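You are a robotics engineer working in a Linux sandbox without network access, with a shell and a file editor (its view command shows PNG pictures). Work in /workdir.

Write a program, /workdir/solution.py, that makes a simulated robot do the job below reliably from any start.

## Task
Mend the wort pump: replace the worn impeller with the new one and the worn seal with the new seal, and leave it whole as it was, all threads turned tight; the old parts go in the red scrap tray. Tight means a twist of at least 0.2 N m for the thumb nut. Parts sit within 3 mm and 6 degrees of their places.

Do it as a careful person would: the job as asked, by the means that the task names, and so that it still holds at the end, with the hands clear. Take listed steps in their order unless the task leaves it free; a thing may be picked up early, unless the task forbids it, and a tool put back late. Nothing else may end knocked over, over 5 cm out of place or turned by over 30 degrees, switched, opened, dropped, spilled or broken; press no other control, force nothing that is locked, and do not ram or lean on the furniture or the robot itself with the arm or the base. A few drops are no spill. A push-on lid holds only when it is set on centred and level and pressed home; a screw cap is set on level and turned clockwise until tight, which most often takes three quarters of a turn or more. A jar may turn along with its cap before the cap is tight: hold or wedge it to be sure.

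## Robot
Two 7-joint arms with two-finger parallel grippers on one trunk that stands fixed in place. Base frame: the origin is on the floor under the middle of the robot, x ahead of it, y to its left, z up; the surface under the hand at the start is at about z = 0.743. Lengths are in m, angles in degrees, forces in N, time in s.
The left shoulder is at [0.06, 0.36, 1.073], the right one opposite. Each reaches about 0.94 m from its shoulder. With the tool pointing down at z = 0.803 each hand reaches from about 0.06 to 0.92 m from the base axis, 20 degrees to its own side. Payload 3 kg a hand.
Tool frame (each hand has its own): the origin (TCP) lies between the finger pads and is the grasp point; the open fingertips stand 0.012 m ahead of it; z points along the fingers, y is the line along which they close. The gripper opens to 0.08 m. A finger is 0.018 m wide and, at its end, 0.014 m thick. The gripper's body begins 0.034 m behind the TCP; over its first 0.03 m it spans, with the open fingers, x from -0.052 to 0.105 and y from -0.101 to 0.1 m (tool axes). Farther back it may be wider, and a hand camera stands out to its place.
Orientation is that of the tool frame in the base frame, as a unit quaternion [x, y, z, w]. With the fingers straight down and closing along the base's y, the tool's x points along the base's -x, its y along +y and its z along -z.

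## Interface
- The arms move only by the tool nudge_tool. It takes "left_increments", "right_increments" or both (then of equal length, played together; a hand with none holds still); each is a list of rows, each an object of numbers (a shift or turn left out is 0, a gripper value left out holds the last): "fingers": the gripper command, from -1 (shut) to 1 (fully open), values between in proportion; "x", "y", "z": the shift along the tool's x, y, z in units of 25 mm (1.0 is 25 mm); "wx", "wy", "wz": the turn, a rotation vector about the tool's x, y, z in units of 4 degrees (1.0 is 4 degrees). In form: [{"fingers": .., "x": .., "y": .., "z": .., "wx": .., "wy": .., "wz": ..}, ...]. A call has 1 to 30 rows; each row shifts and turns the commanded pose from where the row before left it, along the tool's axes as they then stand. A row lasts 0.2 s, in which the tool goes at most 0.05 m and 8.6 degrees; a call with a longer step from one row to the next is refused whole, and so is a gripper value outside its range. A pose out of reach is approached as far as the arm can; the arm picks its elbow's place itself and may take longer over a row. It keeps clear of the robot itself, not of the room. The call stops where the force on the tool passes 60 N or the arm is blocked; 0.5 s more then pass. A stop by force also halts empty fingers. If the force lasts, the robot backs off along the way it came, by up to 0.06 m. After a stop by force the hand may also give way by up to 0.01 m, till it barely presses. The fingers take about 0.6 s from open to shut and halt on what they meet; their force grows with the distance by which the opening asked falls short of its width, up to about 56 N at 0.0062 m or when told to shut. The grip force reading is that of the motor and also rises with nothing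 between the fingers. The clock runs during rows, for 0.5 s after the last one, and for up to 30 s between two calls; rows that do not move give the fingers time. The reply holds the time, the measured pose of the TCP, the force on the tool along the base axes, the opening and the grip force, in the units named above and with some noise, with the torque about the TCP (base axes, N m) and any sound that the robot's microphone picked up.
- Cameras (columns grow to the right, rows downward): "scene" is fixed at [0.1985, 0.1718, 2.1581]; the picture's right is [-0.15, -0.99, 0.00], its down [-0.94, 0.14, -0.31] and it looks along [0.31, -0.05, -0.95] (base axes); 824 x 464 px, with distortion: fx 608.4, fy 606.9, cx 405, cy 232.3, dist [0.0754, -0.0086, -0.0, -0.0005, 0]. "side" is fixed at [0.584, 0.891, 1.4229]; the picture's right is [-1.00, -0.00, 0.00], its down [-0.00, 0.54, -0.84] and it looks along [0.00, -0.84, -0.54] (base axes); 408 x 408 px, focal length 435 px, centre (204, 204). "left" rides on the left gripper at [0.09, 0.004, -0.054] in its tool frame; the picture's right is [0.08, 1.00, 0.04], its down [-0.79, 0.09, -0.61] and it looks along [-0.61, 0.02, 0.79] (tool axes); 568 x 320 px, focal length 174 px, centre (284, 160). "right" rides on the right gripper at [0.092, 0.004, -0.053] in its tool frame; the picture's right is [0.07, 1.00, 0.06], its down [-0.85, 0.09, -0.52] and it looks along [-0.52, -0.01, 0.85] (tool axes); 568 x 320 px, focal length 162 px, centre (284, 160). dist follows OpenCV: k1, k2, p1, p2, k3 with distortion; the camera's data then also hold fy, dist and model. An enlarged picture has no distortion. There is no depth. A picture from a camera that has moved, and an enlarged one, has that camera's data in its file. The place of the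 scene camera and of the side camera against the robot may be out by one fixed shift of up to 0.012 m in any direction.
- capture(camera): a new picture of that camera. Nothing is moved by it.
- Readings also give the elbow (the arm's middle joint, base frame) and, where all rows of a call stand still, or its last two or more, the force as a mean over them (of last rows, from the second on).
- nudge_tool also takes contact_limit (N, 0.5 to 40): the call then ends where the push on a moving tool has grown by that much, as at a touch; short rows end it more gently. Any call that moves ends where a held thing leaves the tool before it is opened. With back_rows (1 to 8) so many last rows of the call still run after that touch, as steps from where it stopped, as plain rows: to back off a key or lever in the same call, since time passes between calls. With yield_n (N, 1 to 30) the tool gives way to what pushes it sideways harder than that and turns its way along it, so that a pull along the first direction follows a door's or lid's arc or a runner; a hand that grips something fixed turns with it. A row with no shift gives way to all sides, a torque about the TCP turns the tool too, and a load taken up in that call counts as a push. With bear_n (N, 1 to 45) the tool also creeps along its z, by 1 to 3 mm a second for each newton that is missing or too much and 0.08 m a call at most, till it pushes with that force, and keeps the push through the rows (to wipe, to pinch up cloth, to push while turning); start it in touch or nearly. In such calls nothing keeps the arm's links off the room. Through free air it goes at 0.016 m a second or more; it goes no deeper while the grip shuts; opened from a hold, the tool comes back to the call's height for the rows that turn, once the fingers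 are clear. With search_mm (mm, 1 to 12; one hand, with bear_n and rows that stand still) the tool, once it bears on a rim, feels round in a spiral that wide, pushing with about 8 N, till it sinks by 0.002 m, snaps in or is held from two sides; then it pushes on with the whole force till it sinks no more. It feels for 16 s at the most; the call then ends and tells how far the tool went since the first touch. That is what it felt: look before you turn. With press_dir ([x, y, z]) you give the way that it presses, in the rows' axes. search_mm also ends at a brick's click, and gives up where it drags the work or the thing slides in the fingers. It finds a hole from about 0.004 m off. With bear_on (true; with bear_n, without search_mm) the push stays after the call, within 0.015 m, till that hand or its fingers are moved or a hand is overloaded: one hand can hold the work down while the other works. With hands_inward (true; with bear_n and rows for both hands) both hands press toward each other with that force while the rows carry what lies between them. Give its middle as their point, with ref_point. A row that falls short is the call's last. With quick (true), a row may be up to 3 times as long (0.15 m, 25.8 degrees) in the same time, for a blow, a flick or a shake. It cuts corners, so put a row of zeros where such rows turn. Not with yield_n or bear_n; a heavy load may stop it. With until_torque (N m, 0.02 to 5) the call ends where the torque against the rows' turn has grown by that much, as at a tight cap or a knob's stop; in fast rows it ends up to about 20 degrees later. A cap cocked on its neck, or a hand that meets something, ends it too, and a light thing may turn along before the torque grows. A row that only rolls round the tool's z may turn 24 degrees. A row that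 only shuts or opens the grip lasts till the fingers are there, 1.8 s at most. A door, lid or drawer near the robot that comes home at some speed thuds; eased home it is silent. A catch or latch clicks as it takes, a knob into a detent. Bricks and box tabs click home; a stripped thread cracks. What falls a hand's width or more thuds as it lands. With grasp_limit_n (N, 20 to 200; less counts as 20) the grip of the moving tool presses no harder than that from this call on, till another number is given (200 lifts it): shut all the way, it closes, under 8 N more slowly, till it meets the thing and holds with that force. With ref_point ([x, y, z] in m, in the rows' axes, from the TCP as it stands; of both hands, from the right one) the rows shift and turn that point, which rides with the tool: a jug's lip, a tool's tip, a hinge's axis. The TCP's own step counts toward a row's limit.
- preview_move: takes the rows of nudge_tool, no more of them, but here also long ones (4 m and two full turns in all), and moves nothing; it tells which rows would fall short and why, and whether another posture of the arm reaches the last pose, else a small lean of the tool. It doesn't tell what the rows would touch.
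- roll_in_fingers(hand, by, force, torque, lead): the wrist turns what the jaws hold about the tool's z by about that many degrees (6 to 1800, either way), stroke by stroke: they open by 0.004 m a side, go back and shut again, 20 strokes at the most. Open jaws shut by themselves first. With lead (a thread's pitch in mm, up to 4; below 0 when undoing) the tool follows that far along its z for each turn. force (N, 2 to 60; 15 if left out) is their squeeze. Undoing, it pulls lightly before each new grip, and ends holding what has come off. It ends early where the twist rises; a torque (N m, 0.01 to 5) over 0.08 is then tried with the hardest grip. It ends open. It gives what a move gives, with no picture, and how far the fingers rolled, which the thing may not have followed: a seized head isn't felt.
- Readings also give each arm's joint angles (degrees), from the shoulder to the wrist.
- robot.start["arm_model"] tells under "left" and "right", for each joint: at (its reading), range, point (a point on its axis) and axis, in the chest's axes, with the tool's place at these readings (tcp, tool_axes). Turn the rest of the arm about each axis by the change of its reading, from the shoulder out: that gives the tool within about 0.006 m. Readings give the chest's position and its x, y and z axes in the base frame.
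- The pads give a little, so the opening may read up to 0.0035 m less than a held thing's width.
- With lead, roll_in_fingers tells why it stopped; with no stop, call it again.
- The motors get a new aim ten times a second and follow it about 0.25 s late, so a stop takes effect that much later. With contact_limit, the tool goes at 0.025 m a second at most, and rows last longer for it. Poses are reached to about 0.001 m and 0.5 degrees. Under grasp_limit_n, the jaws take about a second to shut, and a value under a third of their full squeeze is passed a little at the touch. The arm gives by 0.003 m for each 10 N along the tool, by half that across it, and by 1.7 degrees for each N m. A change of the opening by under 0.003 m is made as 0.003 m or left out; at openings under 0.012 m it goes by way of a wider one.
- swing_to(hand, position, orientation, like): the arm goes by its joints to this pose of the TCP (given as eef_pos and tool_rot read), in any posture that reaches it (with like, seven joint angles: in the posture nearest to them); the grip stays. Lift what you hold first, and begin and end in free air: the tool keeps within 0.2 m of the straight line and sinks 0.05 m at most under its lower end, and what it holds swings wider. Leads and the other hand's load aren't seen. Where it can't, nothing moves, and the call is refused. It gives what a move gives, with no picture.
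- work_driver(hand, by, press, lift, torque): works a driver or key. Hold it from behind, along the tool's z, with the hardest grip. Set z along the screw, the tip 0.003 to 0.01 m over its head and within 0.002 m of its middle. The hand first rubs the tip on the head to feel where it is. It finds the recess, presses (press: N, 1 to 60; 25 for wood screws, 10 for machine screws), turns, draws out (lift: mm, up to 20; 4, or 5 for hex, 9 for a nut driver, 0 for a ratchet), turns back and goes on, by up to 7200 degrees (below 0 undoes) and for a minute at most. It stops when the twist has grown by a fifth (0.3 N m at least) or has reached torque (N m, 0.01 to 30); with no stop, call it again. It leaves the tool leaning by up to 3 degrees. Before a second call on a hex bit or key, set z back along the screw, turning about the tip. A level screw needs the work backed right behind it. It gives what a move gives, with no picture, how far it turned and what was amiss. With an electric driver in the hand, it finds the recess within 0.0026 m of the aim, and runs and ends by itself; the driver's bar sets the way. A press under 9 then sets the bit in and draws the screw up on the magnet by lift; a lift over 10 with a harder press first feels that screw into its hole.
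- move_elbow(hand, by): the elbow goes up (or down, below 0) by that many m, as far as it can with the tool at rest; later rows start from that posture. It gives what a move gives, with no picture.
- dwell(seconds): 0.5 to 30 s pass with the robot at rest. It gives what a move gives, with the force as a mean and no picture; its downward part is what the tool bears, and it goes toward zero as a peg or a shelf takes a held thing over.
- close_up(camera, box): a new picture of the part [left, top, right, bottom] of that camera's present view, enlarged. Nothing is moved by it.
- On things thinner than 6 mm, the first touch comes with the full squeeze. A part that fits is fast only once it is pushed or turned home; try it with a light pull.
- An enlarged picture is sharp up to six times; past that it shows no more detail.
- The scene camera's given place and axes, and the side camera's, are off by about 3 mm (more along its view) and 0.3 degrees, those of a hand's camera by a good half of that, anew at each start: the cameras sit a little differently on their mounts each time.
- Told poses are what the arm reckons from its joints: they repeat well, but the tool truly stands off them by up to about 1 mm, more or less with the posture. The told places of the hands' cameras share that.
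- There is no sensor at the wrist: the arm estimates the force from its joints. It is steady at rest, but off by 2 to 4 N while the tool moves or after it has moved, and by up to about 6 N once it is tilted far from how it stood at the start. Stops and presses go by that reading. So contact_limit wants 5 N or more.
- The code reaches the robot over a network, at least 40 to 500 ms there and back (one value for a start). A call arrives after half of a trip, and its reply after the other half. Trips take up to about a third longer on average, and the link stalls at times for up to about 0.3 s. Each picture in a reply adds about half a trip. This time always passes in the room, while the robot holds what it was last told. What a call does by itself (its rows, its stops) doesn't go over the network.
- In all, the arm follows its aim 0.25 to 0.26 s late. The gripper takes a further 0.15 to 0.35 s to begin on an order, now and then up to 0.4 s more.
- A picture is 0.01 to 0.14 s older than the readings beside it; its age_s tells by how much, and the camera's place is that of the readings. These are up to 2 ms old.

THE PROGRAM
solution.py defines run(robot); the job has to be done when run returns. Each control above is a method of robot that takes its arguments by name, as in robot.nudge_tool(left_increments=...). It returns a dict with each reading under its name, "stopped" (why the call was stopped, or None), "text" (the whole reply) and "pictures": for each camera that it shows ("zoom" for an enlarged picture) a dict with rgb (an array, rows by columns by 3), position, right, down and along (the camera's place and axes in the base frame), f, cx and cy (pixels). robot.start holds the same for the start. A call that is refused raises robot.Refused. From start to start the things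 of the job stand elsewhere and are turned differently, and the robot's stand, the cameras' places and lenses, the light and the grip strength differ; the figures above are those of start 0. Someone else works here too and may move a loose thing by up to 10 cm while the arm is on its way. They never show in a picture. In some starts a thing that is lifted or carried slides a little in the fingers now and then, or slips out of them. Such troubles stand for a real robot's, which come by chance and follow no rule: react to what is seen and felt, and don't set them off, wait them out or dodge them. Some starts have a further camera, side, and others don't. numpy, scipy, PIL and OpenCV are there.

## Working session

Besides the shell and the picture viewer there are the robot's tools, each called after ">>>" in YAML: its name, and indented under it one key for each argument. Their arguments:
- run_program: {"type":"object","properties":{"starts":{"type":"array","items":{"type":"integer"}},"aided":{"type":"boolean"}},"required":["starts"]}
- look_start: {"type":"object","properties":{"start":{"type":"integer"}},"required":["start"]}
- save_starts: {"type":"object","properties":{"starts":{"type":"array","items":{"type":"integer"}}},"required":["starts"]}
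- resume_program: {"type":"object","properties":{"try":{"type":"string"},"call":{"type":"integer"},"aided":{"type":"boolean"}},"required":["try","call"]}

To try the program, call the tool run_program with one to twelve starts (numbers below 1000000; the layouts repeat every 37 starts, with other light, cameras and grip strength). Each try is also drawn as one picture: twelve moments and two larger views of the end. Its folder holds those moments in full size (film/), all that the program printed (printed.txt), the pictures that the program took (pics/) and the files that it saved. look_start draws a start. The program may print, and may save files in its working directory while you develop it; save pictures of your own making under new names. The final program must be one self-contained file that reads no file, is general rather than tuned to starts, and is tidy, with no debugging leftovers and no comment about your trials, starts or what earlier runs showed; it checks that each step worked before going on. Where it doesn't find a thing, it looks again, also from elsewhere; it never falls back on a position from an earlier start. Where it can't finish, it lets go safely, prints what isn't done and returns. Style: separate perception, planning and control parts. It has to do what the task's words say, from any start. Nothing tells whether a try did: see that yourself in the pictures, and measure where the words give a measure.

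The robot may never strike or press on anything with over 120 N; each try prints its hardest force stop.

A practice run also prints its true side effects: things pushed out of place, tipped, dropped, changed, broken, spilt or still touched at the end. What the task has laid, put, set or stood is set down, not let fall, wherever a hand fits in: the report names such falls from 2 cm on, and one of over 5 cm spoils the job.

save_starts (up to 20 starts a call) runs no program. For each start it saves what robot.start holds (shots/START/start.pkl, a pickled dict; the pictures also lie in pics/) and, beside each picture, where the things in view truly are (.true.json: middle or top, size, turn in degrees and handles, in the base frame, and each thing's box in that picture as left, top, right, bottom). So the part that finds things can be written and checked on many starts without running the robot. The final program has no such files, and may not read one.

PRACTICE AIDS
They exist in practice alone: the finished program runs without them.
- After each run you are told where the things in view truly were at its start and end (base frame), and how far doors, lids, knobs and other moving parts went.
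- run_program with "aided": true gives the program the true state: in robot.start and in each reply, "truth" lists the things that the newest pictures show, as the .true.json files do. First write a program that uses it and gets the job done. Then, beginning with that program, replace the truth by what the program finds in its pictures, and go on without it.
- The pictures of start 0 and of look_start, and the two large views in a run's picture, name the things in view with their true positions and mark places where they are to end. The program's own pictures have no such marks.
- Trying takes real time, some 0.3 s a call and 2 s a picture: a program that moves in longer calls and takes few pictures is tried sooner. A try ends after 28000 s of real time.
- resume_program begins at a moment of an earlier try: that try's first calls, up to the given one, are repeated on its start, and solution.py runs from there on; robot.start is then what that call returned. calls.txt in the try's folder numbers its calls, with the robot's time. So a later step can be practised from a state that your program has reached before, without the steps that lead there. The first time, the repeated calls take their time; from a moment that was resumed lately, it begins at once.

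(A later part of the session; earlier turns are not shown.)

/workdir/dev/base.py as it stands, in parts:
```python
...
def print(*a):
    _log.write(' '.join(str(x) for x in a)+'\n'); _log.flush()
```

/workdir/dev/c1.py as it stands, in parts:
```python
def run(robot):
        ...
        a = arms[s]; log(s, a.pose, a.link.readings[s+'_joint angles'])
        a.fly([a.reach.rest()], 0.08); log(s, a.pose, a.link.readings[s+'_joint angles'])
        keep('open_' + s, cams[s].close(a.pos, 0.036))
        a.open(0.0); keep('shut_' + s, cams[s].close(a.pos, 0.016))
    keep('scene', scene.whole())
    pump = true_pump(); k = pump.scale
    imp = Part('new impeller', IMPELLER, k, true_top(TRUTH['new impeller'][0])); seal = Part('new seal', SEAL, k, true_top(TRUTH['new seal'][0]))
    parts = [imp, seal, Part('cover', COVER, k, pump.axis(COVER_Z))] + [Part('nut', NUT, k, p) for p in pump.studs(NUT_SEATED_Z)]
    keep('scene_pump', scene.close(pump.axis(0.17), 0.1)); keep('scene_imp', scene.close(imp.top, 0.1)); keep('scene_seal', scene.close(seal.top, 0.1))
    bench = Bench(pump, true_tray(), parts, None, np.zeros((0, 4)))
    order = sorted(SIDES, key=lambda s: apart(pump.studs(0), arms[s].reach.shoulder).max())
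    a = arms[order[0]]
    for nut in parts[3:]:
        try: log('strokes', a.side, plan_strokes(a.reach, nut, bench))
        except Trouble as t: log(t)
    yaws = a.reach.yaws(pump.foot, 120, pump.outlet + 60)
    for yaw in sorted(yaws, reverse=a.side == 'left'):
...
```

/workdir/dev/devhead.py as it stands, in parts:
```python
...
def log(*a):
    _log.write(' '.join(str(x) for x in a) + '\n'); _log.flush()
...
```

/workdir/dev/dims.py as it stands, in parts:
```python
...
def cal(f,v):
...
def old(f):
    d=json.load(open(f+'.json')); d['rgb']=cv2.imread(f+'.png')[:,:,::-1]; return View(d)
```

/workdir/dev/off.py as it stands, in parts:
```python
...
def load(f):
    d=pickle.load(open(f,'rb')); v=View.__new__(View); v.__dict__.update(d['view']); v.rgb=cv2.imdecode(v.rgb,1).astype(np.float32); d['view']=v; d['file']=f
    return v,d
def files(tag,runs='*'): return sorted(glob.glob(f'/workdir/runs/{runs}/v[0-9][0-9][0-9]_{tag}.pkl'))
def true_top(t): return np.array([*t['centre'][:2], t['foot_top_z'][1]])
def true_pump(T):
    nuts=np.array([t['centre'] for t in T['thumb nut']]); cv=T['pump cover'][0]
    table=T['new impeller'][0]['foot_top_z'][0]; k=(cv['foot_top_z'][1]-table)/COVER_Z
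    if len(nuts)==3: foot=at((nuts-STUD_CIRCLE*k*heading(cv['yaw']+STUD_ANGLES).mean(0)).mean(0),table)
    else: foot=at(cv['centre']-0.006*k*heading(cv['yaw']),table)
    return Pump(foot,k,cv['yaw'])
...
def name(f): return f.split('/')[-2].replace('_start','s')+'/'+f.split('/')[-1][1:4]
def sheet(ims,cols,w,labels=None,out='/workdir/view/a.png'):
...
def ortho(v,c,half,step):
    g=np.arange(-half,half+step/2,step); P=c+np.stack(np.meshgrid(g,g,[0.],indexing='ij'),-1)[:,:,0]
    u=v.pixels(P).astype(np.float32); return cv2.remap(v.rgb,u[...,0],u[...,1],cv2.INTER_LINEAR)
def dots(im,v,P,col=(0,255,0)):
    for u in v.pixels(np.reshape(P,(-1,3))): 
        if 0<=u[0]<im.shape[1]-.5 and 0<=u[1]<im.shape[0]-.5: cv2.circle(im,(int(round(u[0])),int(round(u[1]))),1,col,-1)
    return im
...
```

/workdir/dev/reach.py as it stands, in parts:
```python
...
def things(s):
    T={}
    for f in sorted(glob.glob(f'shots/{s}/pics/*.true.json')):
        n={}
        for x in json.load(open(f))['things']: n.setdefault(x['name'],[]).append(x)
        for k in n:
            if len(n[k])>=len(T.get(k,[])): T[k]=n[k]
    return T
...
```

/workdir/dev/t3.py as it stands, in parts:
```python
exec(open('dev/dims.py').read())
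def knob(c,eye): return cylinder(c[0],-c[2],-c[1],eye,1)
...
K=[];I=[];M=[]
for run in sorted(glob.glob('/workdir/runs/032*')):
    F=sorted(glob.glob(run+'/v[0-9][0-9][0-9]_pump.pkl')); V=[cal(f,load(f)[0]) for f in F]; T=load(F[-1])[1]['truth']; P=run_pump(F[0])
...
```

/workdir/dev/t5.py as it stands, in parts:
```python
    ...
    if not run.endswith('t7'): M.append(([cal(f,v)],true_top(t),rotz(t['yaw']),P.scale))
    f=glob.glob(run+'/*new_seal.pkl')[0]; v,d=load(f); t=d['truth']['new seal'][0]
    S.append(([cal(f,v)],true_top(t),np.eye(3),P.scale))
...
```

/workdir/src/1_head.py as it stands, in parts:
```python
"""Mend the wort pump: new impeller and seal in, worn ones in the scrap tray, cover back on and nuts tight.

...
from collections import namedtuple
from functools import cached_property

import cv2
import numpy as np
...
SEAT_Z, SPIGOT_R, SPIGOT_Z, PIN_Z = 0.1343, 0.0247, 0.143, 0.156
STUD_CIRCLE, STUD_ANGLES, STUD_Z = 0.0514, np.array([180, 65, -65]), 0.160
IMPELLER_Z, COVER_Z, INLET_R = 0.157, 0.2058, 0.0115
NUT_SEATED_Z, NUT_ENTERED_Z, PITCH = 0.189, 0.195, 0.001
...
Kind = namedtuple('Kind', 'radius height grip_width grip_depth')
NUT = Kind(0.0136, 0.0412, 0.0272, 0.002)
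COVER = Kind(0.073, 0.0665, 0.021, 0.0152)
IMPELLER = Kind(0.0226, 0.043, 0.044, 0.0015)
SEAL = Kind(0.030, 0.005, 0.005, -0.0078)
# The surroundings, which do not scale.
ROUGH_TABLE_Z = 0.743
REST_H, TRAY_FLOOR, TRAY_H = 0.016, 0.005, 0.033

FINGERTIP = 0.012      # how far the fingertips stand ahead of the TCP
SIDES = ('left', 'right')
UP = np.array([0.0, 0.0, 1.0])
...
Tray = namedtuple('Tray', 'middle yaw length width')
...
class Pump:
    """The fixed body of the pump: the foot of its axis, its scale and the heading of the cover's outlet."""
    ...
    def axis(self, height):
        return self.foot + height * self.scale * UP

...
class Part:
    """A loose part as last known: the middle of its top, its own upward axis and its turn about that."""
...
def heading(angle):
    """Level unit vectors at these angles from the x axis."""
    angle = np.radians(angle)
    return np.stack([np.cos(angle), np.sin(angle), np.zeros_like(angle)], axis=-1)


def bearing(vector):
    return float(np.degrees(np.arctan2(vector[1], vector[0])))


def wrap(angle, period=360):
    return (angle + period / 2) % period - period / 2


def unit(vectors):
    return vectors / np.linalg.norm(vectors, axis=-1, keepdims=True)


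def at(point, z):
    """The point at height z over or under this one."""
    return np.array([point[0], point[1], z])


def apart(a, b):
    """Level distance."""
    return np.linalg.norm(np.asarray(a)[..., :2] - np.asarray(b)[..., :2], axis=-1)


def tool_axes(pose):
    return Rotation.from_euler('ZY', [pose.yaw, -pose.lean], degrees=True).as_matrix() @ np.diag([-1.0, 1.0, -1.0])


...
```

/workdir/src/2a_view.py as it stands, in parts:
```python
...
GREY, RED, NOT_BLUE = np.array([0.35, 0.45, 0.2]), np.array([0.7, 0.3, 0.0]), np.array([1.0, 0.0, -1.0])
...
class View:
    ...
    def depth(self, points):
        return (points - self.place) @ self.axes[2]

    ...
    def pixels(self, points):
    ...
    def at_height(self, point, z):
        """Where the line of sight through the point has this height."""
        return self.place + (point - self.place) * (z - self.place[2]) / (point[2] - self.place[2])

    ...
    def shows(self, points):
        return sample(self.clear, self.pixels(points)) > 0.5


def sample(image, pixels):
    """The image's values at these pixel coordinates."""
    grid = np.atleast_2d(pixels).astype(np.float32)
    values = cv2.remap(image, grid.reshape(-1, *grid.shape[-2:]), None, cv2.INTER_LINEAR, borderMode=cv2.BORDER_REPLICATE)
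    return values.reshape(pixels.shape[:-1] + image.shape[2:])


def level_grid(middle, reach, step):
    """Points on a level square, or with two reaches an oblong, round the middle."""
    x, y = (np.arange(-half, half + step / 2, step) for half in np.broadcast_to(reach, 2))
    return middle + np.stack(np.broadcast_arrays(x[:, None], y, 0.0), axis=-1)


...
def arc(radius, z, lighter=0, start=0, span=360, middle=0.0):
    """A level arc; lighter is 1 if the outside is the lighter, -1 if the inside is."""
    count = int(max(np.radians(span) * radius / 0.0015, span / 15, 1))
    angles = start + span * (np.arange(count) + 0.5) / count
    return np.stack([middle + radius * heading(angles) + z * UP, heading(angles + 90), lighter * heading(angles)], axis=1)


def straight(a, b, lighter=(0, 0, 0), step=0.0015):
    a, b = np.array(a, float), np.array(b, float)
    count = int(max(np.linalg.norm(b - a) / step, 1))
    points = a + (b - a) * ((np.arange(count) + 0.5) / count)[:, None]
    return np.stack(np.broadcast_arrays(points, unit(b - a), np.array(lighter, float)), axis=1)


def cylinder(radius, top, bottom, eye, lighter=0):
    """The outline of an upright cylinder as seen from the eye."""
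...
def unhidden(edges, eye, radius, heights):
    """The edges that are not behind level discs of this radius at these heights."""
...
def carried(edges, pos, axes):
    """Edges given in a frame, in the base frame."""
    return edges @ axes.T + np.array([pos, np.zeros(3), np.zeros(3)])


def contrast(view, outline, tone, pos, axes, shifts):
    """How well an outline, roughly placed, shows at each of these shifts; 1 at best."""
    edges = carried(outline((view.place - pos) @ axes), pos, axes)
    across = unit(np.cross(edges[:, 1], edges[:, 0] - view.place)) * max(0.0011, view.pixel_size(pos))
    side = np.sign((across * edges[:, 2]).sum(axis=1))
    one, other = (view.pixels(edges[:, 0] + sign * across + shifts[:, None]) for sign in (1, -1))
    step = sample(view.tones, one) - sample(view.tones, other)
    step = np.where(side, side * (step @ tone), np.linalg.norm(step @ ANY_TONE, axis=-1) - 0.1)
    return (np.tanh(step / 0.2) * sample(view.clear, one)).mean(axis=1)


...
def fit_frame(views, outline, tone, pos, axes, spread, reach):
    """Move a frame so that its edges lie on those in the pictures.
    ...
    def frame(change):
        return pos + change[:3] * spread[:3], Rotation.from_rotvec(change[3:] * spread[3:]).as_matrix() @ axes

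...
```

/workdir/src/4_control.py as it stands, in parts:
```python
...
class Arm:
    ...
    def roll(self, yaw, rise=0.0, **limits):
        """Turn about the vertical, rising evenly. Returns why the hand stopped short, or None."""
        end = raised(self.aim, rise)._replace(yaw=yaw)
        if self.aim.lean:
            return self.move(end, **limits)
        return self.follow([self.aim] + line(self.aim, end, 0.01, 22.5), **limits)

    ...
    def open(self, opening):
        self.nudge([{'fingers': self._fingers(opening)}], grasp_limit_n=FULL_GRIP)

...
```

```bash
cd /workdir && cat > src/2b_parts.py <<'EOF'
# ---- Outlines of the parts at scale 1, from the middle of their tops: the round edges and those that show the yaw.

def knob_edges(eye):
    return cylinder(0.0138, -0.002, -0.013, eye, 1)


def nut_edges(eye):
    return [knob_edges(eye), unhidden(cylinder(0.0071, -0.013, -0.040, eye), eye, 0.0138, (-0.002, -0.013))], []


def cover_edges(eye):
    hole = STUD_CIRCLE * heading(0.0)
    lug = np.vstack([arc(0.0032, -0.058, middle=hole), arc(0.0092, -0.058, 0, -120, 240, hole)]
                    + [straight((0.031, y, -0.058), (0.045, y, -0.058)) for y in (-0.008, 0.008)])
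    flank = 0.008 * unit(np.cross(heading(0.0), eye + 0.0465 * UP))
    limbs = np.vstack([carried(lug, np.zeros(3), about_z(angle)) for angle in STUD_ANGLES]
                      + [straight(side + (0.032, 0, -0.0465), side + (0.07, 0, -0.0465)) for side in (flank, -flank)])
    body, limbs = (unhidden(edges, eye, INLET_R, np.linspace(0, -0.035, 8))
                   for edges in (arc(0.0302, -0.0357), unhidden(limbs, eye, 0.03, np.linspace(-0.0357, -0.06, 6))))
    return [arc(BORE_R, 0, 1), body[::2]], [limbs]


def impeller_edges(eye):
    spine = np.array([(0.0065, 0, 0), (0.0115, 0.0006, 0), (0.0165, 0.0036, 0), (0.0202, 0.0092, 0)]) @ about_z(23)
    vane = np.vstack([straight(a + 0.0011 * out, b + 0.0011 * out, -out) for a, b in zip(spine, spine[1:])
                      for out in heading(bearing(b - a) + np.array([-90, 90]))])
    shank = unhidden(cylinder(0.0161, -0.0115, -0.0402, eye), eye, 0.0226, (-0.01, -0.0115))
    return ([arc(0.0032, 0.003, 1), arc(0.0065, 0.003, -1), cylinder(0.0226, -0.01, -0.0115, eye)[::2], shank[::2]],
            [carried(vane, np.zeros(3), about_z(angle)) for angle in range(0, 360, 60)])


def seal_edges(eye):
    return [cylinder(0.030, -0.0007, -0.0043, eye, 1), arc(0.0252, -0.0007, -1, bearing(eye) - 85, 170),
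            arc(0.0252, -0.0043, -1, bearing(eye) + 95, 170)], []


def finger_edges(opening):
    """Where the black pads meet the light fingers, in the tool frame."""
    seams = [((0.0111, 0.008, -0.004), (0.0106, 0.0081, 0.009)), ((0.0079, 0.0067, -0.0071), (-0.0061, 0.0067, -0.0071))]
    return np.vstack([straight(*[(x, 0.0003 + sign * (opening / 2 + y), z) for x, y, z in seam], (0, sign, 0), 0.0007)
                      for seam in seams for sign in (-1, 1)])


EDGES = {NUT: nut_edges, COVER: cover_edges, IMPELLER: impeller_edges, SEAL: seal_edges}
YAWS = {NUT: [0], COVER: np.arange(0, 360, 2), IMPELLER: np.arange(0, 60, 4), SEAL: [0]}
FIXED = 1e-3        # a spread in degrees that holds a turn still

Sighting = namedtuple('Sighting', 'top axes support')


def scaled(outline, scale):
    return lambda eye: outline(eye / scale) * np.array([[scale], [1], [1]])


def outline_of(part, round_only=False):
    def outline(eye):
        round_edges, others = EDGES[part.kind](eye)
        return np.vstack(round_edges + ([] if round_only else others))
    return scaled(outline, part.scale)


def tone_of(part):
    return NOT_BLUE if part.name == 'new seal' else RED


def box_of_shifts(reaches, step):
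    ticks = [step * np.arange(-round(reach / step), round(reach / step) + 1) for reach in reaches]
    return np.stack(np.meshgrid(*ticks), axis=-1).reshape(-1, 3)


def distinct_best(scores, points, count, spacing):
    """The indices of the highest scores whose points lie apart."""
    scores, chosen = np.array(scores, float), []
    while len(chosen) < count and np.isfinite(scores).any():
        chosen.append(int(scores.argmax()))
        scores[np.linalg.norm(points - points[chosen[-1]], axis=1) < spacing] = -np.inf
    return chosen


def find_part(view, part, stances, shifts, spread, tries=3, any_yaw=True):
    """The best sighting of the part from among these stances (top, axes), each tried at these shifts; or None."""
    rough, whole, tone = outline_of(part, any_yaw), outline_of(part), tone_of(part)
    guesses = []
    for top, axes in stances:
        scores = contrast(view, rough, tone, top, axes, shifts)
        guesses += [(scores[i], top + shifts[i], axes) for i in distinct_best(scores, shifts, 2, 0.005)]
    sightings = []
    keys = np.array([[*top, *0.03 * axes[:, 2]] for _, top, axes in guesses])
    for _, top, axes in (guesses[i] for i in distinct_best([guess[0] for guess in guesses], keys, tries, 0.005)):
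        if any_yaw:
            nudges = box_of_shifts((0.001, 0.001, 0), 0.001)
            axes = max((axes @ about_z(yaw) for yaw in YAWS[part.kind]),
                       key=lambda turned: contrast(view, whole, tone, top, turned, nudges).max())
        sightings.append(Sighting(*fit_frame([view], whole, tone, top, axes, spread, 0.002)))
    return max(sightings, key=lambda sighting: sighting.support, default=None)


def find_upright(view, part, top, reach):
    """The best sighting of the part standing with its top at this height, within reach of this point."""
    tile = min(reach, max(0.03, view.depth(top) / 20))
    middles = top + box_of_shifts((reach - tile / 2, reach - tile / 2, 0), 2 * tile)
    stances = [(middle, np.eye(3)) for middle in middles if view.shows(middle + box_of_shifts((tile, tile, 0), tile)).any()]
    spread = np.array([0.003, 0.003, 0.0005, FIXED, FIXED, 3])
    return find_part(view, part, stances, box_of_shifts((tile, tile, 0), 0.0015), spread)


def camera_error(view):
    """How far a hand's camera truly sits from its told place, in tool axes, judged by the open fingers; or None."""
    pos, axes, opening = view.hand
    view.hand = None
    shifts = box_of_shifts((0.007,) * 3, 0.001)
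    shift = shifts[contrast(view, lambda eye: finger_edges(opening), GREY, pos, axes, shifts).argmax()]
    seen, _, support = fit_frame([view], lambda eye: finger_edges(opening), GREY, pos + shift, axes,
                                 np.array([0.005] * 3 + [FIXED] * 3), 0.0015)
    return (pos - seen) @ axes if support > 0.75 else None


# ---- The pump, the tray and the table.

def pump_from(knobs, inlet_z):
    """The pump whose studs lie nearest to these three knobs, the knobs in the studs' order, and the misfit."""
    studs = (STUD_CIRCLE * heading(STUD_ANGLES)) @ [1, 1j, 0]
    fits = []
    for order in permutations(knobs):
        places = np.array(order) @ [1, 1j, 0]
        turn, middle = np.polyfit(studs, places, 1)
        foot = np.array([middle.real, middle.imag, inlet_z - COVER_Z * abs(turn)])
        fits.append((Pump(foot, abs(turn), np.angle(turn, deg=True)), order, np.abs(middle + turn * studs - places).max()))
    return min(fits, key=lambda fit: fit[2])


def head_outline(pump):
    """The knobs and the inlet of the closed pump, from the top of the inlet."""
    def outline(eye):
        knobs = STUD_CIRCLE * heading(STUD_ANGLES) + (NUT_SEATED_Z - COVER_Z) * UP
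        return np.vstack([arc(BORE_R, 0, 1)] + [carried(knob_edges(eye - knob), knob, np.eye(3)) for knob in knobs])
    return scaled(outline, pump.scale)


def pump_candidates(view):
    """Sets of three dark knobs round a dark bore, the likeliest first."""
    grid = level_grid(at(WORK_MIDDLE, ROUGH_TABLE_Z + NUT_SEATED_Z - 0.007), WORK_REACH, 0.002)
    plan = sample(view.tones @ RED, view.pixels(grid))

    def darkness(inner, outer):
        around = np.sort([np.roll(plan, np.round(outer * way[:2]).astype(int), (0, 1))
                          for way in heading(np.arange(0, 360, 30))], axis=0)[2]
        return ndimage.gaussian_filter(around - ndimage.uniform_filter(plan, inner), 1) * view.shows(grid)

    knob, bore = darkness(8, 9.5), ndimage.maximum_filter(darkness(3, 6), 5)
    peaks = distinct_best(knob.ravel(), grid.reshape(-1, 3), 30, 0.02)
    found = []
    for trio in map(list, combinations(peaks, 3)):
        knobs = grid.reshape(-1, 3)[trio] + 0.007 * UP
        if np.all(np.abs(apart(knobs, np.roll(knobs, 1, axis=0)) - 0.09) < 0.022):
            pump, _, misfit = pump_from(knobs, ROUGH_TABLE_Z + COVER_Z)
            cell = (view.at_height(pump.axis(COVER_Z), grid[0, 0, 2]) - grid[0, 0])[:2] / 0.002
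            found.append((min(*knob.ravel()[trio], sample(bore, cell[::-1])) - 100 * misfit, knobs))
    return [knobs for _, knobs in sorted(found, key=lambda entry: -entry[0])[:3]]


def measure_pump(views, knobs, scale, reach, depth):
    """The pump and the tops of its nuts, from knobs that may be off by reach, and by depth in height; or None."""
    outline, tops = scaled(knob_edges, scale), []
    spread = np.array([0.003, 0.003, max(depth, 1e-5), FIXED, FIXED, FIXED])

    def fit(outline, guess, shifts):
        scores = sum(contrast(view, outline, RED, guess, np.eye(3), shifts) for view in views)
        return Sighting(*fit_frame(views, outline, RED, guess + shifts[scores.argmax()], np.eye(3), spread, 0.002))

    for knob in knobs:
        tops.append(fit(outline, knob, box_of_shifts((reach, reach, depth), 0.002)))
    pump, knobs, misfit = pump_from([seen.top for seen in tops], tops[0].top[2] + (COVER_Z - NUT_SEATED_Z) * scale)
    inlet = fit(outline_of(Part('cover', COVER, pump.scale, None), True), pump.axis(COVER_Z),
                box_of_shifts((0.002, 0.002, min(depth, 0.004)), 0.001))
    if misfit > 0.0015 or np.mean([seen.support for seen in tops + [inlet]]) < 0.45:
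        return None
    return Pump(at(pump.foot, inlet.top[2] - COVER_Z * pump.scale), pump.scale, pump.outlet), list(knobs)


def fixed_camera_error(view, rough, pump):
    """How far the camera that saw the rough pump in this view sits from its told place."""
    seen, _, _ = fit_frame([view], head_outline(pump), RED, rough.axis(COVER_Z), about_z(pump.outlet),
                           np.array([0.005, 0.005, 0.005, FIXED, FIXED, 1]), 0.003)
    return pump.axis(COVER_Z) - seen


def hues(view, pump):
    """The picture's two colour differences, red to green and green to blue, less those of the table round the pump."""
    tones = cv2.GaussianBlur(view.tones, (0, 0), 0.7)
    hue = tones[..., :2] - tones[..., 1:]
    around = level_grid(pump.foot - [0.1, 0, 0], (0.18, 0.45), 0.01)
    return hue - np.median(sample(hue, view.pixels(around))[view.shows(around)], axis=0)


def find_tray(view, pump, known=None):
    """The red tray, or None. If it is known from before, a part of it is enough."""
    step = 0.003
    grid = level_grid(at(WORK_MIDDLE, pump.foot[2]), WORK_REACH, step)
    redness = hues(view, pump)[..., 0]
    shown = view.shows(grid) & view.shows(grid + TRAY_H * UP)
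    redness = shown * np.minimum(*(sample(redness, view.pixels(grid + z * UP)) for z in (0.003, TRAY_H)))
    level = ndimage.minimum_filter(redness, 12).max()
    blobs, count = ndimage.label(ndimage.binary_opening(redness > max(0.55 * level, 0.15), np.ones((3, 3))))
    if not count:
        return None
    red = blobs == np.bincount(blobs[blobs > 0]).argmax()
    if known:
        votes, best = np.where(red, 1, -0.3 * shown).astype(np.float32), []
        patch = level_grid(np.zeros(3), 0.129, step)
        for yaw in known.yaw + np.arange(-90, 90, 3):
            inside = np.all(np.abs(patch @ about_z(yaw))[..., :2] < [known.length / 2, known.width / 2], axis=-1)
            scores = cv2.filter2D(votes, -1, inside / inside.sum(), borderType=cv2.BORDER_CONSTANT)
            scores -= 0.3 * apart(grid, known.middle) + 0.001 * abs(yaw - known.yaw)
            best.append((scores.max(), yaw, grid.reshape(-1, 3)[scores.argmax()]))
        score, yaw, middle = max(best, key=lambda entry: entry[0])
        return known._replace(middle=middle + TRAY_FLOOR * UP, yaw=yaw) if score > 0.45 else None
    middle, sides, yaw = cv2.minAreaRect(grid[red][:, :2].astype(np.float32))
    if not (0.08 < min(sides) and max(sides) < 0.25 and red.sum() * step ** 2 > 0.8 * sides[0] * sides[1]):
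        return None
    return Tray(at(middle, pump.foot[2] + TRAY_FLOOR), yaw + 90 * (sides[1] > sides[0]), max(sides), min(sides))


def map_table(views, pump):
    """Places well inside the table's edges, and posts for whatever stands on it.

    Space is empty where any camera sees the table's wood through it.
    """
    step, heights = 0.015, np.arange(0, 0.3, 0.015)
    grid = level_grid(at(WORK_MIDDLE, pump.foot[2]), WORK_REACH, step)
    space = grid[:, :, None] + heights[:, None] * UP
    empty = np.zeros(space.shape[:3], bool)
    for view in views:
        hue = hues(view, pump)
        wood = (np.abs(hue[..., 0]) < 0.11) & (hue.sum(axis=-1) > -0.15) & (view.tones[..., 0] > np.log(50))
        empty |= view.shows(space) & (sample(ndimage.uniform_filter(wood.astype(np.float32), 4), view.pixels(space)) > 0.9)
    patches, _ = ndimage.label(ndimage.binary_opening(empty[:, :, 0]))
    bare = patches == np.bincount(patches[patches > 0]).argmax()
    table = cv2.fillConvexPoly(np.zeros(bare.shape, np.uint8), cv2.convexHull(np.argwhere(bare.T).astype(np.int32)), 1)
    inside = ndimage.distance_transform_edt(np.pad(table, 1))[1:-1, 1:-1] * step
    tops = np.where(empty.any(axis=2), heights[empty.argmax(axis=2)], heights[-1])
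    standing = ndimage.binary_opening((tops > 0) & (inside > 0.02), np.ones((2, 2)))
    posts = np.column_stack([grid[standing] + tops[standing, None] * UP, np.full(standing.sum(), 0.6 * step)])
    return grid[bare & (inside > 0.11)], posts


EOF
python3 - <<'EOF'
s=open('src/1_head.py').read()
s=s.replace("from functools import cached_property\n","from functools import cached_property\nfrom itertools import combinations, permutations\n")
s=s.replace("IMPELLER_Z, COVER_Z, INLET_R = 0.157, 0.2058, 0.0115","IMPELLER_Z, COVER_Z, INLET_R, BORE_R = 0.157, 0.2058, 0.0115, 0.0083").replace("0.0514, np","0.05145, np")
s=s.replace("ROUGH_TABLE_Z = 0.743\n","ROUGH_TABLE_Z = 0.743\nWORK_MIDDLE, WORK_REACH = (0.68, 0.0), (0.48, 0.85)       # the part of the room ahead that is looked at\n").replace("0.016, 0.005, 0.033","0.016, 0.004, 0.033").replace("Kind(0.0226, 0.043,","Kind(0.0226, 0.0433,")
s=s.replace("def tool_axes(pose):","def about_z(angle):\n    return np.column_stack([heading(float(angle)), heading(angle + 90.0), UP])\n\n\ndef tool_axes(pose):")
open('src/1_head.py','w').write(s)
s=open('src/2a_view.py').read()
s=s.replace('''    edges = carried(outline((view.place - pos) @ axes), pos, axes)
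    across''','''    edges = carried(outline((view.place - pos) @ axes), pos, axes)
    edges = edges[::max(len(edges) // max(40, 20000 // len(shifts)), 1)]
    across''')
open('src/2a_view.py','w').write(s)
EOF
cat > dev/t8.py <<'EOF'
exec(open('dev/dims.py').read())
ims=[];L=[];A=[]
for run in sorted(glob.glob('/workdir/runs/032*')):
    g=lambda t:sorted(glob.glob(run+f'/v[0-9][0-9][0-9]_{t}.pkl'))
    v,d=load(g('scene')[0]); P=true_pump(d['truth']); t0=time.time()
    C=pump_candidates(v); z=load(g('scene_pump')[0])[0]; t1=time.time()
    rough,knobs=measure_pump([z],C[0],1.0,0.006,0)
    V=[cal(f,load(f)[0]) for f in g('pump')]
    pump,knobs=measure_pump(V,knobs,rough.scale,0.026,0.024); t2=time.time()
    err=fixed_camera_error(z,rough,pump); v.place=v.place+err
    tray=find_tray(v,pump); T=d['truth']['scrap tray'][0]
    o=[]
    for nm,kind,h,tag in (('new impeller',IMPELLER,0,'imp'),('new seal',SEAL,REST_H,'seal')):
        part=Part(nm,kind,pump.scale,None); q=load(g('scene_'+tag)[0])[0]; q.place=q.place+err; tt=true_top(d['truth'][nm][0]); t3=time.time()
        s=find_upright(q,part,at(tt,pump.foot[2]+h+part.height),0.15); t4=time.time(); o+=[((s.top-tt)*1000).round(0),round(float(s.support),2)]
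        f=g(nm.replace(' ','_'))[0]; q,dd=load(f); cal(f,q); s=find_upright(q,part,at(tt,pump.foot[2]+h+part.height),0.03); o+=[((s.top-tt)*1000).round(1),round(float(s.support),2)]
        if tag=='imp': o.append(round(wrap(bearing(s.axes[:,0])-23-dd['truth'][nm][0]['yaw'],60),1))
    A.append([*(pump.foot-P.foot),pump.axis(COVER_Z)[2]-P.axis(COVER_Z)[2],pump.scale-P.scale])
    print(run[-7:],len(C),(np.array(A[-1])*1000).round(1),(err*1000).round(0),'tray',((tray.middle-T['top'])*1000).round(0)[:2],round(wrap(tray.yaw-T['yaw']-90,180)),((np.array([tray.width,tray.length])-T['size'])*1000).round(0),*o)
    H=[old(run+'/pics/000_'+s) for s in SIDES]
    spots,posts=map_table([v]+H,pump); im=v.rgb.copy(); dots(im,v,spots)
    for p in posts: h=(p[2]-pump.foot[2])/0.3; dots(im,v,at(p,pump.foot[2]),(255*h,0,255*(1-h)))
    ims.append(im)
print(t1-t0,t2-t1,t4-t3,np.mean(A,0)*1000,np.std(A,0)*1000); sheet(ims[:9],3,640)
EOF
python3 dev/t8.py | sed 's/  */ /g'
```

```text
Traceback (most recent call last):
  File "/workdir/dev/t8.py", line 7, in <module>
    rough,knobs=measure_pump([z],C[0],1.0,0.006,0)
    ^^^^^^^^^^^
TypeError: cannot unpack non-iterable NoneType object
```

View /workdir/view/a.png

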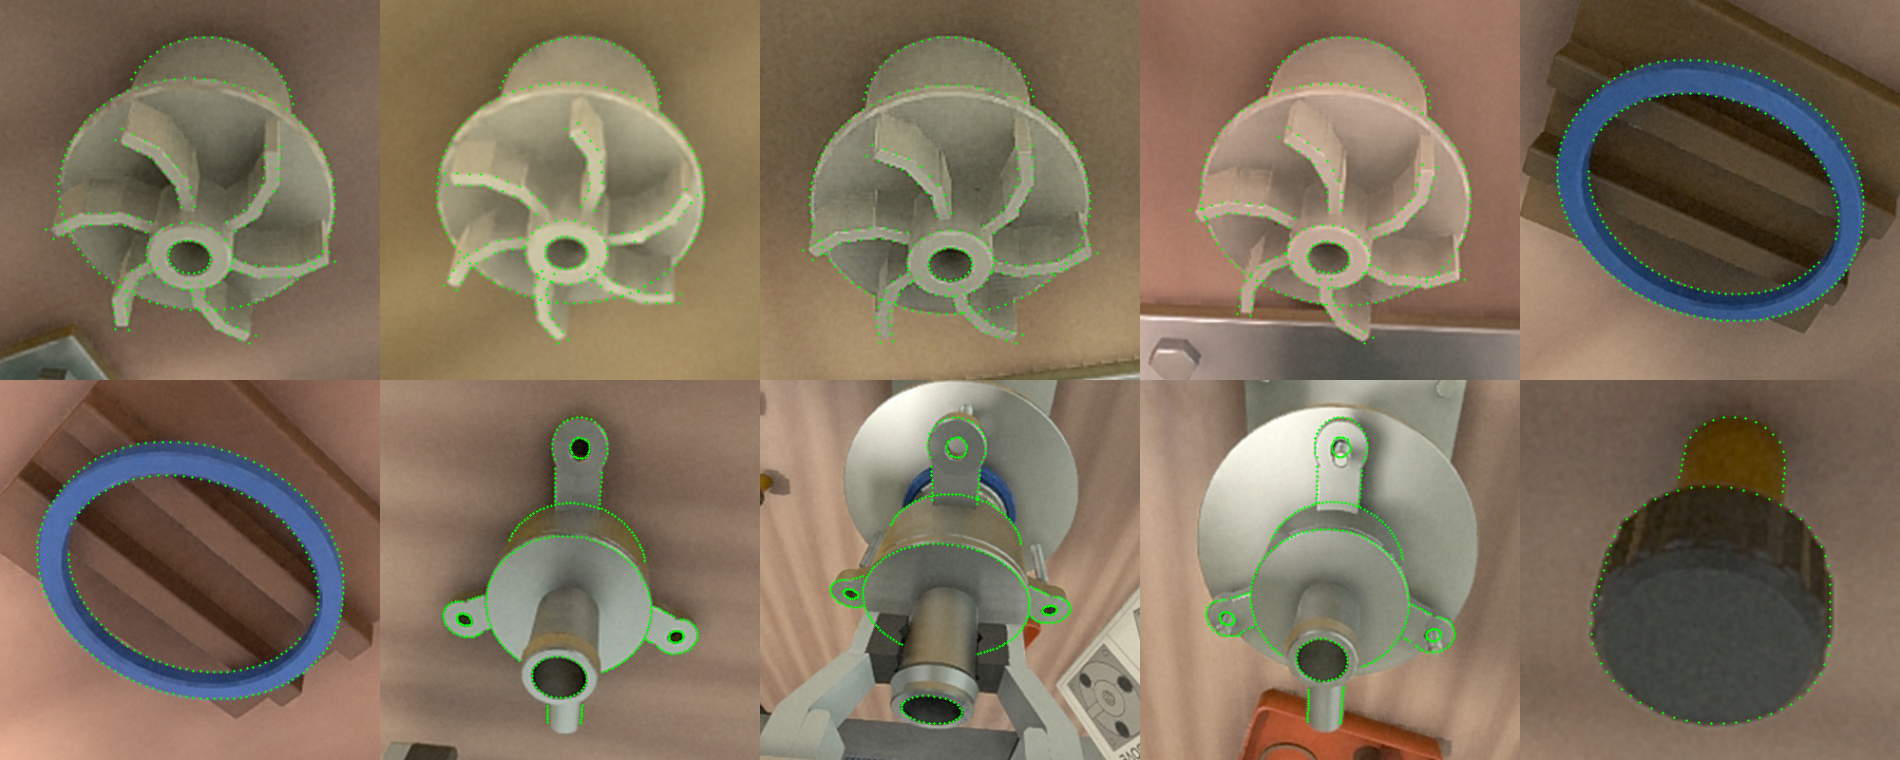

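```bash
cd /workdir && python3 - <<'EOF'
s=open('src/2b_parts.py').read()
a=s.index('def measure_pump'); b=s.index('def fixed_camera_error')
s=s[:a]+'''def measure_pump(views, pump, reach, depth):
    """The pump and the tops of its nuts, from a guess that may be off by reach, and by depth in height; or None."""
    def fit(outline, guess, reach):
        shifts = box_of_shifts((reach, reach, min(reach, depth)), 0.002)
        scores = sum(contrast(view, outline, RED, guess, np.eye(3), shifts) for view in views)
        spread = np.array([0.003, 0.003, max(depth, 1e-5), FIXED, FIXED, FIXED])
        return Sighting(*fit_frame(views, outline, RED, guess + shifts[scores.argmax()], np.eye(3), spread, 0.002))

    knobs = pump.studs(NUT_SEATED_Z)
    for step_reach in (reach, 0.004):
        seen = [fit(scaled(knob_edges, pump.scale), knob, step_reach) for knob in knobs]
        pump, knobs, misfit = pump_from([sighting.top for sighting in seen])
    inlet = fit(outline_of(Part('cover', COVER, pump.scale, None), True), pump.axis(COVER_Z), 0.002)
    if misfit > 0.0015 or np.mean([sighting.support for sighting in seen + [inlet]]) < 0.45:
        return None
    return Pump(at(pump.foot, inlet.top[2] - COVER_Z * pump.scale), pump.scale, pump.outlet), list(knobs)


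'''+s[b:]
s=s.replace("def pump_from(knobs, inlet_z):","def pump_from(knobs):").replace("inlet_z - COVER_Z * abs(turn)","np.mean(order, axis=0)[2] - NUT_SEATED_Z * abs(turn)")
s=s.replace("pump_from(knobs, ROUGH_TABLE_Z + COVER_Z)","pump_from(knobs)").replace("- 100 * misfit, knobs))","- 100 * misfit, pump))").replace("return [knobs for _, knobs in sorted(found","return [pump for _, pump in sorted(found")
open('src/2b_parts.py','w').write(s)
EOF
sed -i 's/measure_pump(\[z\],C\[0\],1.0,0.006,0)/measure_pump([z],C[0],0.008,0)/; s/measure_pump(V,knobs,rough.scale,0.026,0.024)/measure_pump(V,rough,0.028,0.028)/' dev/t8.py; python3 dev/t8.py | sed 's/  */ /g'
```

```text
_start0 3 [ 0.1 -0.3 1.3 0.1 -5.5] [-13. 3. -14.] tray [1. 1.] 0 [4. 2.] [ 2. -1. -0.] 0.95 [-1. 0.4 0.9] 0.87 -0.4 [-2. -2. 8.] 1.0 [-0.4 0.1 1.1] 1.0
_start1 3 [ 0.1 -0.1 -0.5 -0.7 -0.8] [-1. -5. -2.] tray [0. 1.] 1 [ 4. -2.] [-0. -1. -0.] 0.97 [-0.6 0.4 0.9] 0.89 -0.0 [-3. -2. 4.] 1.0 [-0.7 0.9 0.7] 1.0
start10 3 [-0.3 -0.2 0.7 -0.3 -4.6] [ -2. -4. -10.] tray [1. 1.] 0 [ 1. -0.] [-0. -1. 1.] 0.98 [-0.5 0.7 1.8] 0.88 -0.2 [-3. -1. 4.] 1.0 [-0.5 0.2 1.2] 0.99
start12 3 [ 0. 0.2 0.2 -0.1 -1.7] [-7. 8. -4.] tray [3. 1.] 0 [3. 2.] [-1. -1. 2.] 0.98 [-1.2 0.3 1.6] 0.89 -0.2 [-2. 0. 4.] 1.0 [-0.7 0.8 1.5] 1.0Traceback (most recent call last):
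  File "/workdir/dev/t8.py", line 7, in <module>
    rough,knobs=measure_pump([z],C[0],0.008,0)
    ^^^^^^^^^^^
TypeError: cannot unpack non-iterable NoneType object
```

```bash
cd /workdir && cat > dev/t9.py <<'EOF'
exec(open('dev/dims.py').read())
sys.path.insert(0,'dev'); from reach import things
bad=[]
for f in files('scene'):
    v,d=load(f); P=true_pump(d['truth']); C=pump_candidates(v); e=[(round(float(apart(c.foot,P.foot)),3),round(wrap(c.outlet-P.outlet))) for c in C]
    if e[0][0]>0.03 or abs(e[0][1])>10: print(name(f),e)
for s in sorted(map(int,os.listdir('shots'))):
    v=old(f'shots/{s}/pics/000_scene'); v.rgb=pickle.load(open(f'shots/{s}/start.pkl','rb'))['pictures']['scene']['rgb'].astype('f'); P=true_pump(things(s)); C=pump_candidates(v); e=[(round(float(apart(c.foot,P.foot)),3),round(wrap(c.outlet-P.outlet))) for c in C]
    if not e or e[0][0]>0.03 or abs(e[0][1])>10: print(s,e); bad.append(ortho(v,P.axis(0.18),0.12,0.001))
sheet(bad,8,160)
EOF
python3 dev/t9.py
```

```text
031s27/006 [(0.21, 50)]Traceback (most recent call last):
  File "/workdir/dev/t9.py", line 6, in <module>
    if e[0][0]>0.03 or abs(e[0][1])>10: print(name(f),e)
       ~^^^
IndexError: list index out of range
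```

```bash
cd /workdir && sed -i 's/    if e\[0\]\[0\]>0.03 or abs(e\[0\]\[1\])>10: print(name(f),e)/    if not e or e[0][0]>0.03 or abs(e[0][1])>10: print(name(f),e); bad.append(ortho(v,P.axis(0.18),0.12,0.001))/; s/print(s,e); bad/print(s,e[:1],end=";"); bad/' dev/t9.py && python3 dev/t9.py
```

```text
031s27/006 [(0.21, 50)]
031s31/006 []
032s15/004 [(0.354, -163), (0.259, 51), (0.207, -131)]
032s6/004 [(0.481, -148), (0.285, 38), (0.24, -143)]
032s8/004 [(0.287, 19), (0.383, 105), (0.24, -163)]
6 [(0.285, 38)];8 [];13 [(0.278, 41)];15 [(0.354, -163)];17 [];24 [];25 [(0.428, 83)];26 [(0.372, 83)];27 [];29 [(0.414, 90)];31 [];34 [(0.256, 50)];101 [(0.005, 105)];106 [(0.255, 42)];110 [];111 [(0.447, -153)];113 [(0.17, 66)];117 [(0.011, -118)];118 [(0.226, -58)];120 [];122 [];123 [(0.309, 71)];125 [(0.266, 46)];130 [(0.016, -119)];133 [(0.013, -118)];135 [(0.007, -120)];136 [];139 [(0.355, -37)];
```

View /workdir/view/a.png

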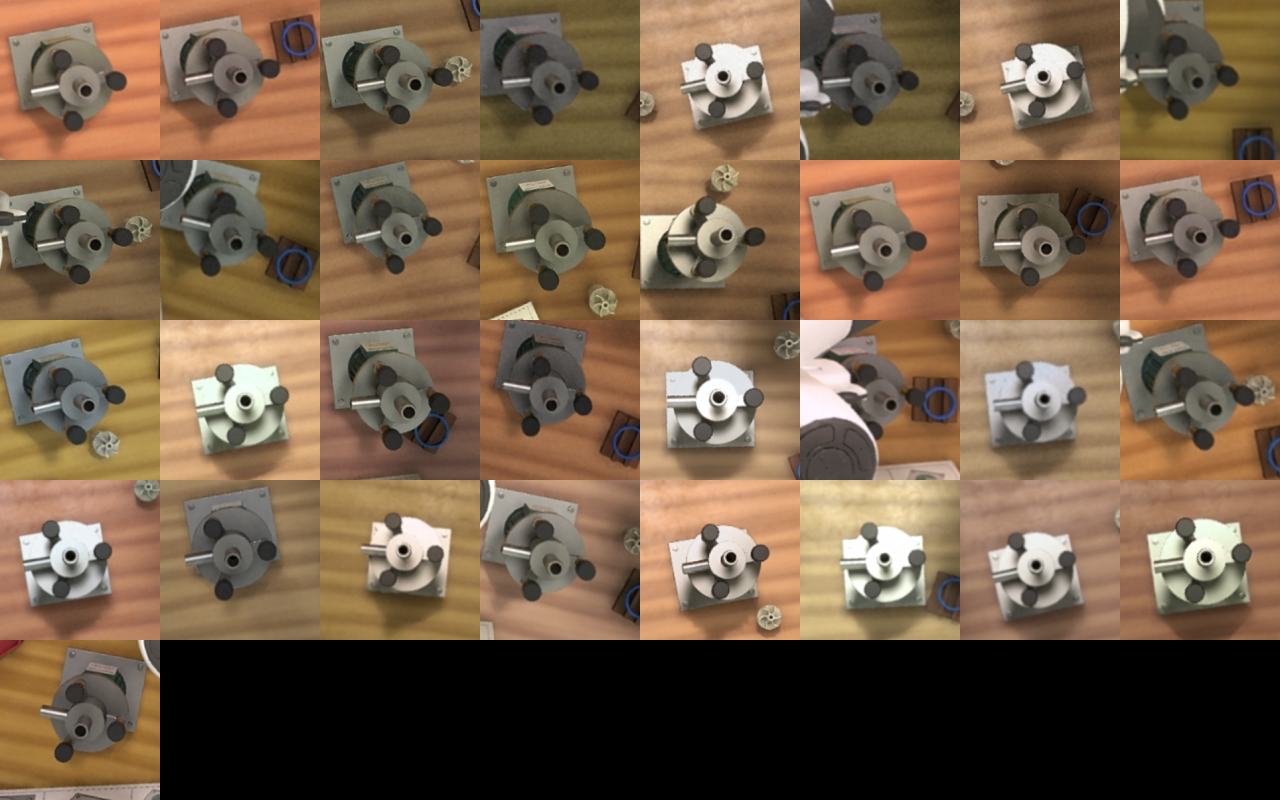

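```bash
cd /workdir && python3 - <<'EOF'
s=open('src/2b_parts.py').read()
a=s.index('def pump_candidates'); b=s.index('def measure_pump')
s=s[:a]+'''def pump_candidates(view):
    """Pumps that three dark knobs round a dark bore suggest, the likeliest first."""
    step = 0.002
    grid = level_grid(at(WORK_MIDDLE, ROUGH_TABLE_Z + NUT_SEATED_Z - 0.007), WORK_REACH, step)
    slope = np.array(np.gradient(sample(view.tones @ RED, view.pixels(grid)))) * view.shows(grid)
    slope /= np.hypot(*slope) + 0.04

    def roundness(radius):
        return sum(np.roll(way[0] * slope[0] + way[1] * slope[1], -np.round(radius / step * way[:2]).astype(int), (0, 1))
                   for way in heading(np.arange(0, 360, 15))) / 24

    knob, bore, places = roundness(NUT.radius), roundness(BORE_R).ravel(), grid.reshape(-1, 3)
    scales, outlets = (values.ravel() for values in np.meshgrid(np.arange(0.86, 1.15, 0.02), np.arange(-180, 180, 1.5)))
    studs = STUD_CIRCLE * scales[:, None, None] * heading(outlets[:, None] + STUD_ANGLES)
    found = []
    for index in distinct_best(bore, places, 60, 0.01):
        inlet = view.at_height(places[index], ROUGH_TABLE_Z + COVER_Z)
        scores = sample(knob, (inlet + studs - grid[0, 0])[..., 1::-1] / step)
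        scores = scores.sum(axis=1) + scores.min(axis=1) + bore[index]
        best = scores.argmax()
        found.append((scores[best], Pump(inlet - COVER_Z * scales[best] * UP, scales[best], outlets[best])))
    return [pump for _, pump in sorted(found, key=lambda entry: -entry[0])[:3]]


'''+s[b:]
s=s.replace('''    scores, chosen = np.array(scores, float), []
    while len(chosen) < count and np.isfinite(scores).any():
        chosen.append(int(scores.argmax()))
        scores[np.linalg.norm(points - points[chosen[-1]], axis=1) < spacing] = -np.inf
    return chosen
''','''    chosen = []
    for index in np.argsort(scores)[::-1]:
        if np.all(np.linalg.norm(points[chosen] - points[index], axis=1) >= spacing):
            chosen.append(index)
        if len(chosen) == count:
            break
    return chosen
''')
open('src/2b_parts.py','w').write(s)
EOF
sed -i 's/from itertools import combinations, permutations/from itertools import permutations/' src/1_head.py; time python3 dev/t9.py;  python3 dev/t8.py | sed 's/  */ /g'
```

```text
_start0 3 [ 0. -0.3 1.2 0.1 -5.4] [-13. 3. -14.] tray [1. 1.] 0 [4. 2.] [ 2. -1. -0.] 0.95 [-1. 0.4 0.9] 0.87 -0.4 [-2. -2. 8.] 1.0 [-0.4 0.1 1.1] 1.0
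_start1 3 [ 0.1 -0.1 -0.5 -0.7 -0.8] [-1. -5. -3.] tray [0. 1.] 1 [ 4. -2.] [-0. -1. -0.] 0.97 [-0.6 0.4 0.9] 0.88 -0.0 [-3. -2. 4.] 1.0 [-0.7 0.9 0.7] 1.0
start10 3 [-0.3 -0.2 0.6 -0.3 -4.4] [-2. -4. -9.] tray [1. 1.] 0 [ 1. -0.] [-0. -1. 1.] 0.98 [-0.5 0.6 1.7] 0.88 -0.2 [-3. -1. 4.] 1.0 [-0.5 0.2 1.2] 0.98
start12 3 [ 0. 0.2 0.2 -0.1 -1.7] [-7. 8. -4.] tray [3. 1.] 0 [3. 2.] [-1. -1. 2.] 0.97 [-1.2 0.3 1.7] 0.89 -0.2 [-2. 0. 5.] 1.0 [-0.7 0.9 1.5] 1.0
start15 3 [-0.2 0.1 1.1 0. -5.1] [ -2. -8. -11.] tray [-2. 2.] 0 [5. 1.] [0. 1. 1.] 0.87 [-0.5 1. 1.6] 0.85 -0.3 [ 2. -2. 5.] 1.0 [-0.6 0.6 1. ] 1.0
_start2 3 [ 0.1 -0. -0.9 -0.4 2.7] [ 6. -4. 2.] tray [ 2. -1.] 0 [3. 2.] [-0. -1. 0.] 0.95 [0.3 0.1 1.1] 0.9 0.4 [-1. -2. 4.] 1.0 [0.4 1. 0.9] 1.0
_start3 3 [-0.3 0.2 0.1 -0.9 -5.2] [ 7. 9. -5.] tray [1. 0.] 0 [3. 2.] [-0. 0. 1.] 0.97 [0.1 1. 0.7] 0.87 0.6 [-1. -1. 6.] 1.0 [-0.1 1.2 0.5] 1.0
_start5 3 [-0.5 -0.7 3.1 1.2 -9.1] [-8. -7. -9.] tray [1. 3.] 0 [4. 2.] [ 1. -1. 4.] 0.96 [-0.3 -0.5 1.5] 0.88 -0.5 [-3. -5. 12.] 1.0 [-0.7 -0.3 2.5] 1.0
_start6 3 [-1.1 -0.1 -0.2 -0.8 -3.2] [-6. 9. -2.] tray [-3. 0.] -1 [4. 2.] [ 0. -0. -0.] 0.96 [-1.4 0.3 0.1] 0.88 0.1 [-2. -2. 4.] 1.0 [-1.7 0.9 0.5] 1.0
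_start7 3 [-0.3 1.3 -0.9 -1.8 -4.2] [ -7. -6. -13.] tray [2. 2.] 0 [2. 3.] [ 0. 1. -0.] 0.98 [ 14.1 -19.2 -1.5] 0.14 16.7 [-2. -0. 5.] 1.0 [-1.7 1.9 -0.6] 1.0
_start8 3 [ 0.7 -0.4 2. 0.8 -5.8] [ 4. -6. -1.] tray [1. 1.] 0 [3. 3.] [1. 1. 2.] 0.98 [-0.1 -0. 1.8] 0.88 0.1 [ 2. -2. 9.] 1.0 [0.5 0.8 2.5] 1.0
_start9 3 [-0.5 -1.1 1.4 0.4 -4.9] [-6. -2. -8.] tray [-1. 0.] 0 [2. 1.] [ 1. -2. 1.] 0.98 [-1. -0.4 1.3] 0.9 -0.5 [-0. -5. 5.] 1.0 [-0.8 -1.1 1.5] 1.0
0.13027310371398926 1.9446370601654053 0.38873934745788574 [-0.186 -0.0949 0.605 -0.2017 -3.9201] [0.4289 0.5629 1.1672 0.7807 2.8286]Traceback (most recent call last):
  File "/workdir/dev/t9.py", line 10, in <module>
    sheet(bad,8,160)
    ~~~~~^^^^^^^^^^^
  File "<string>", line 30, in sheet
    return _nx.concatenate(arrs, 0, dtype=dtype, casting=casting)
           ~~~~~~~~~~~~~~~^^^^^^^^^^^^^^^^^^^^^^^^^^^^^^^^^^^^^^^
ValueError: need at least one array to concatenate

real	0m14.028s
user	0m13.478s
sys	0m1.069s
```

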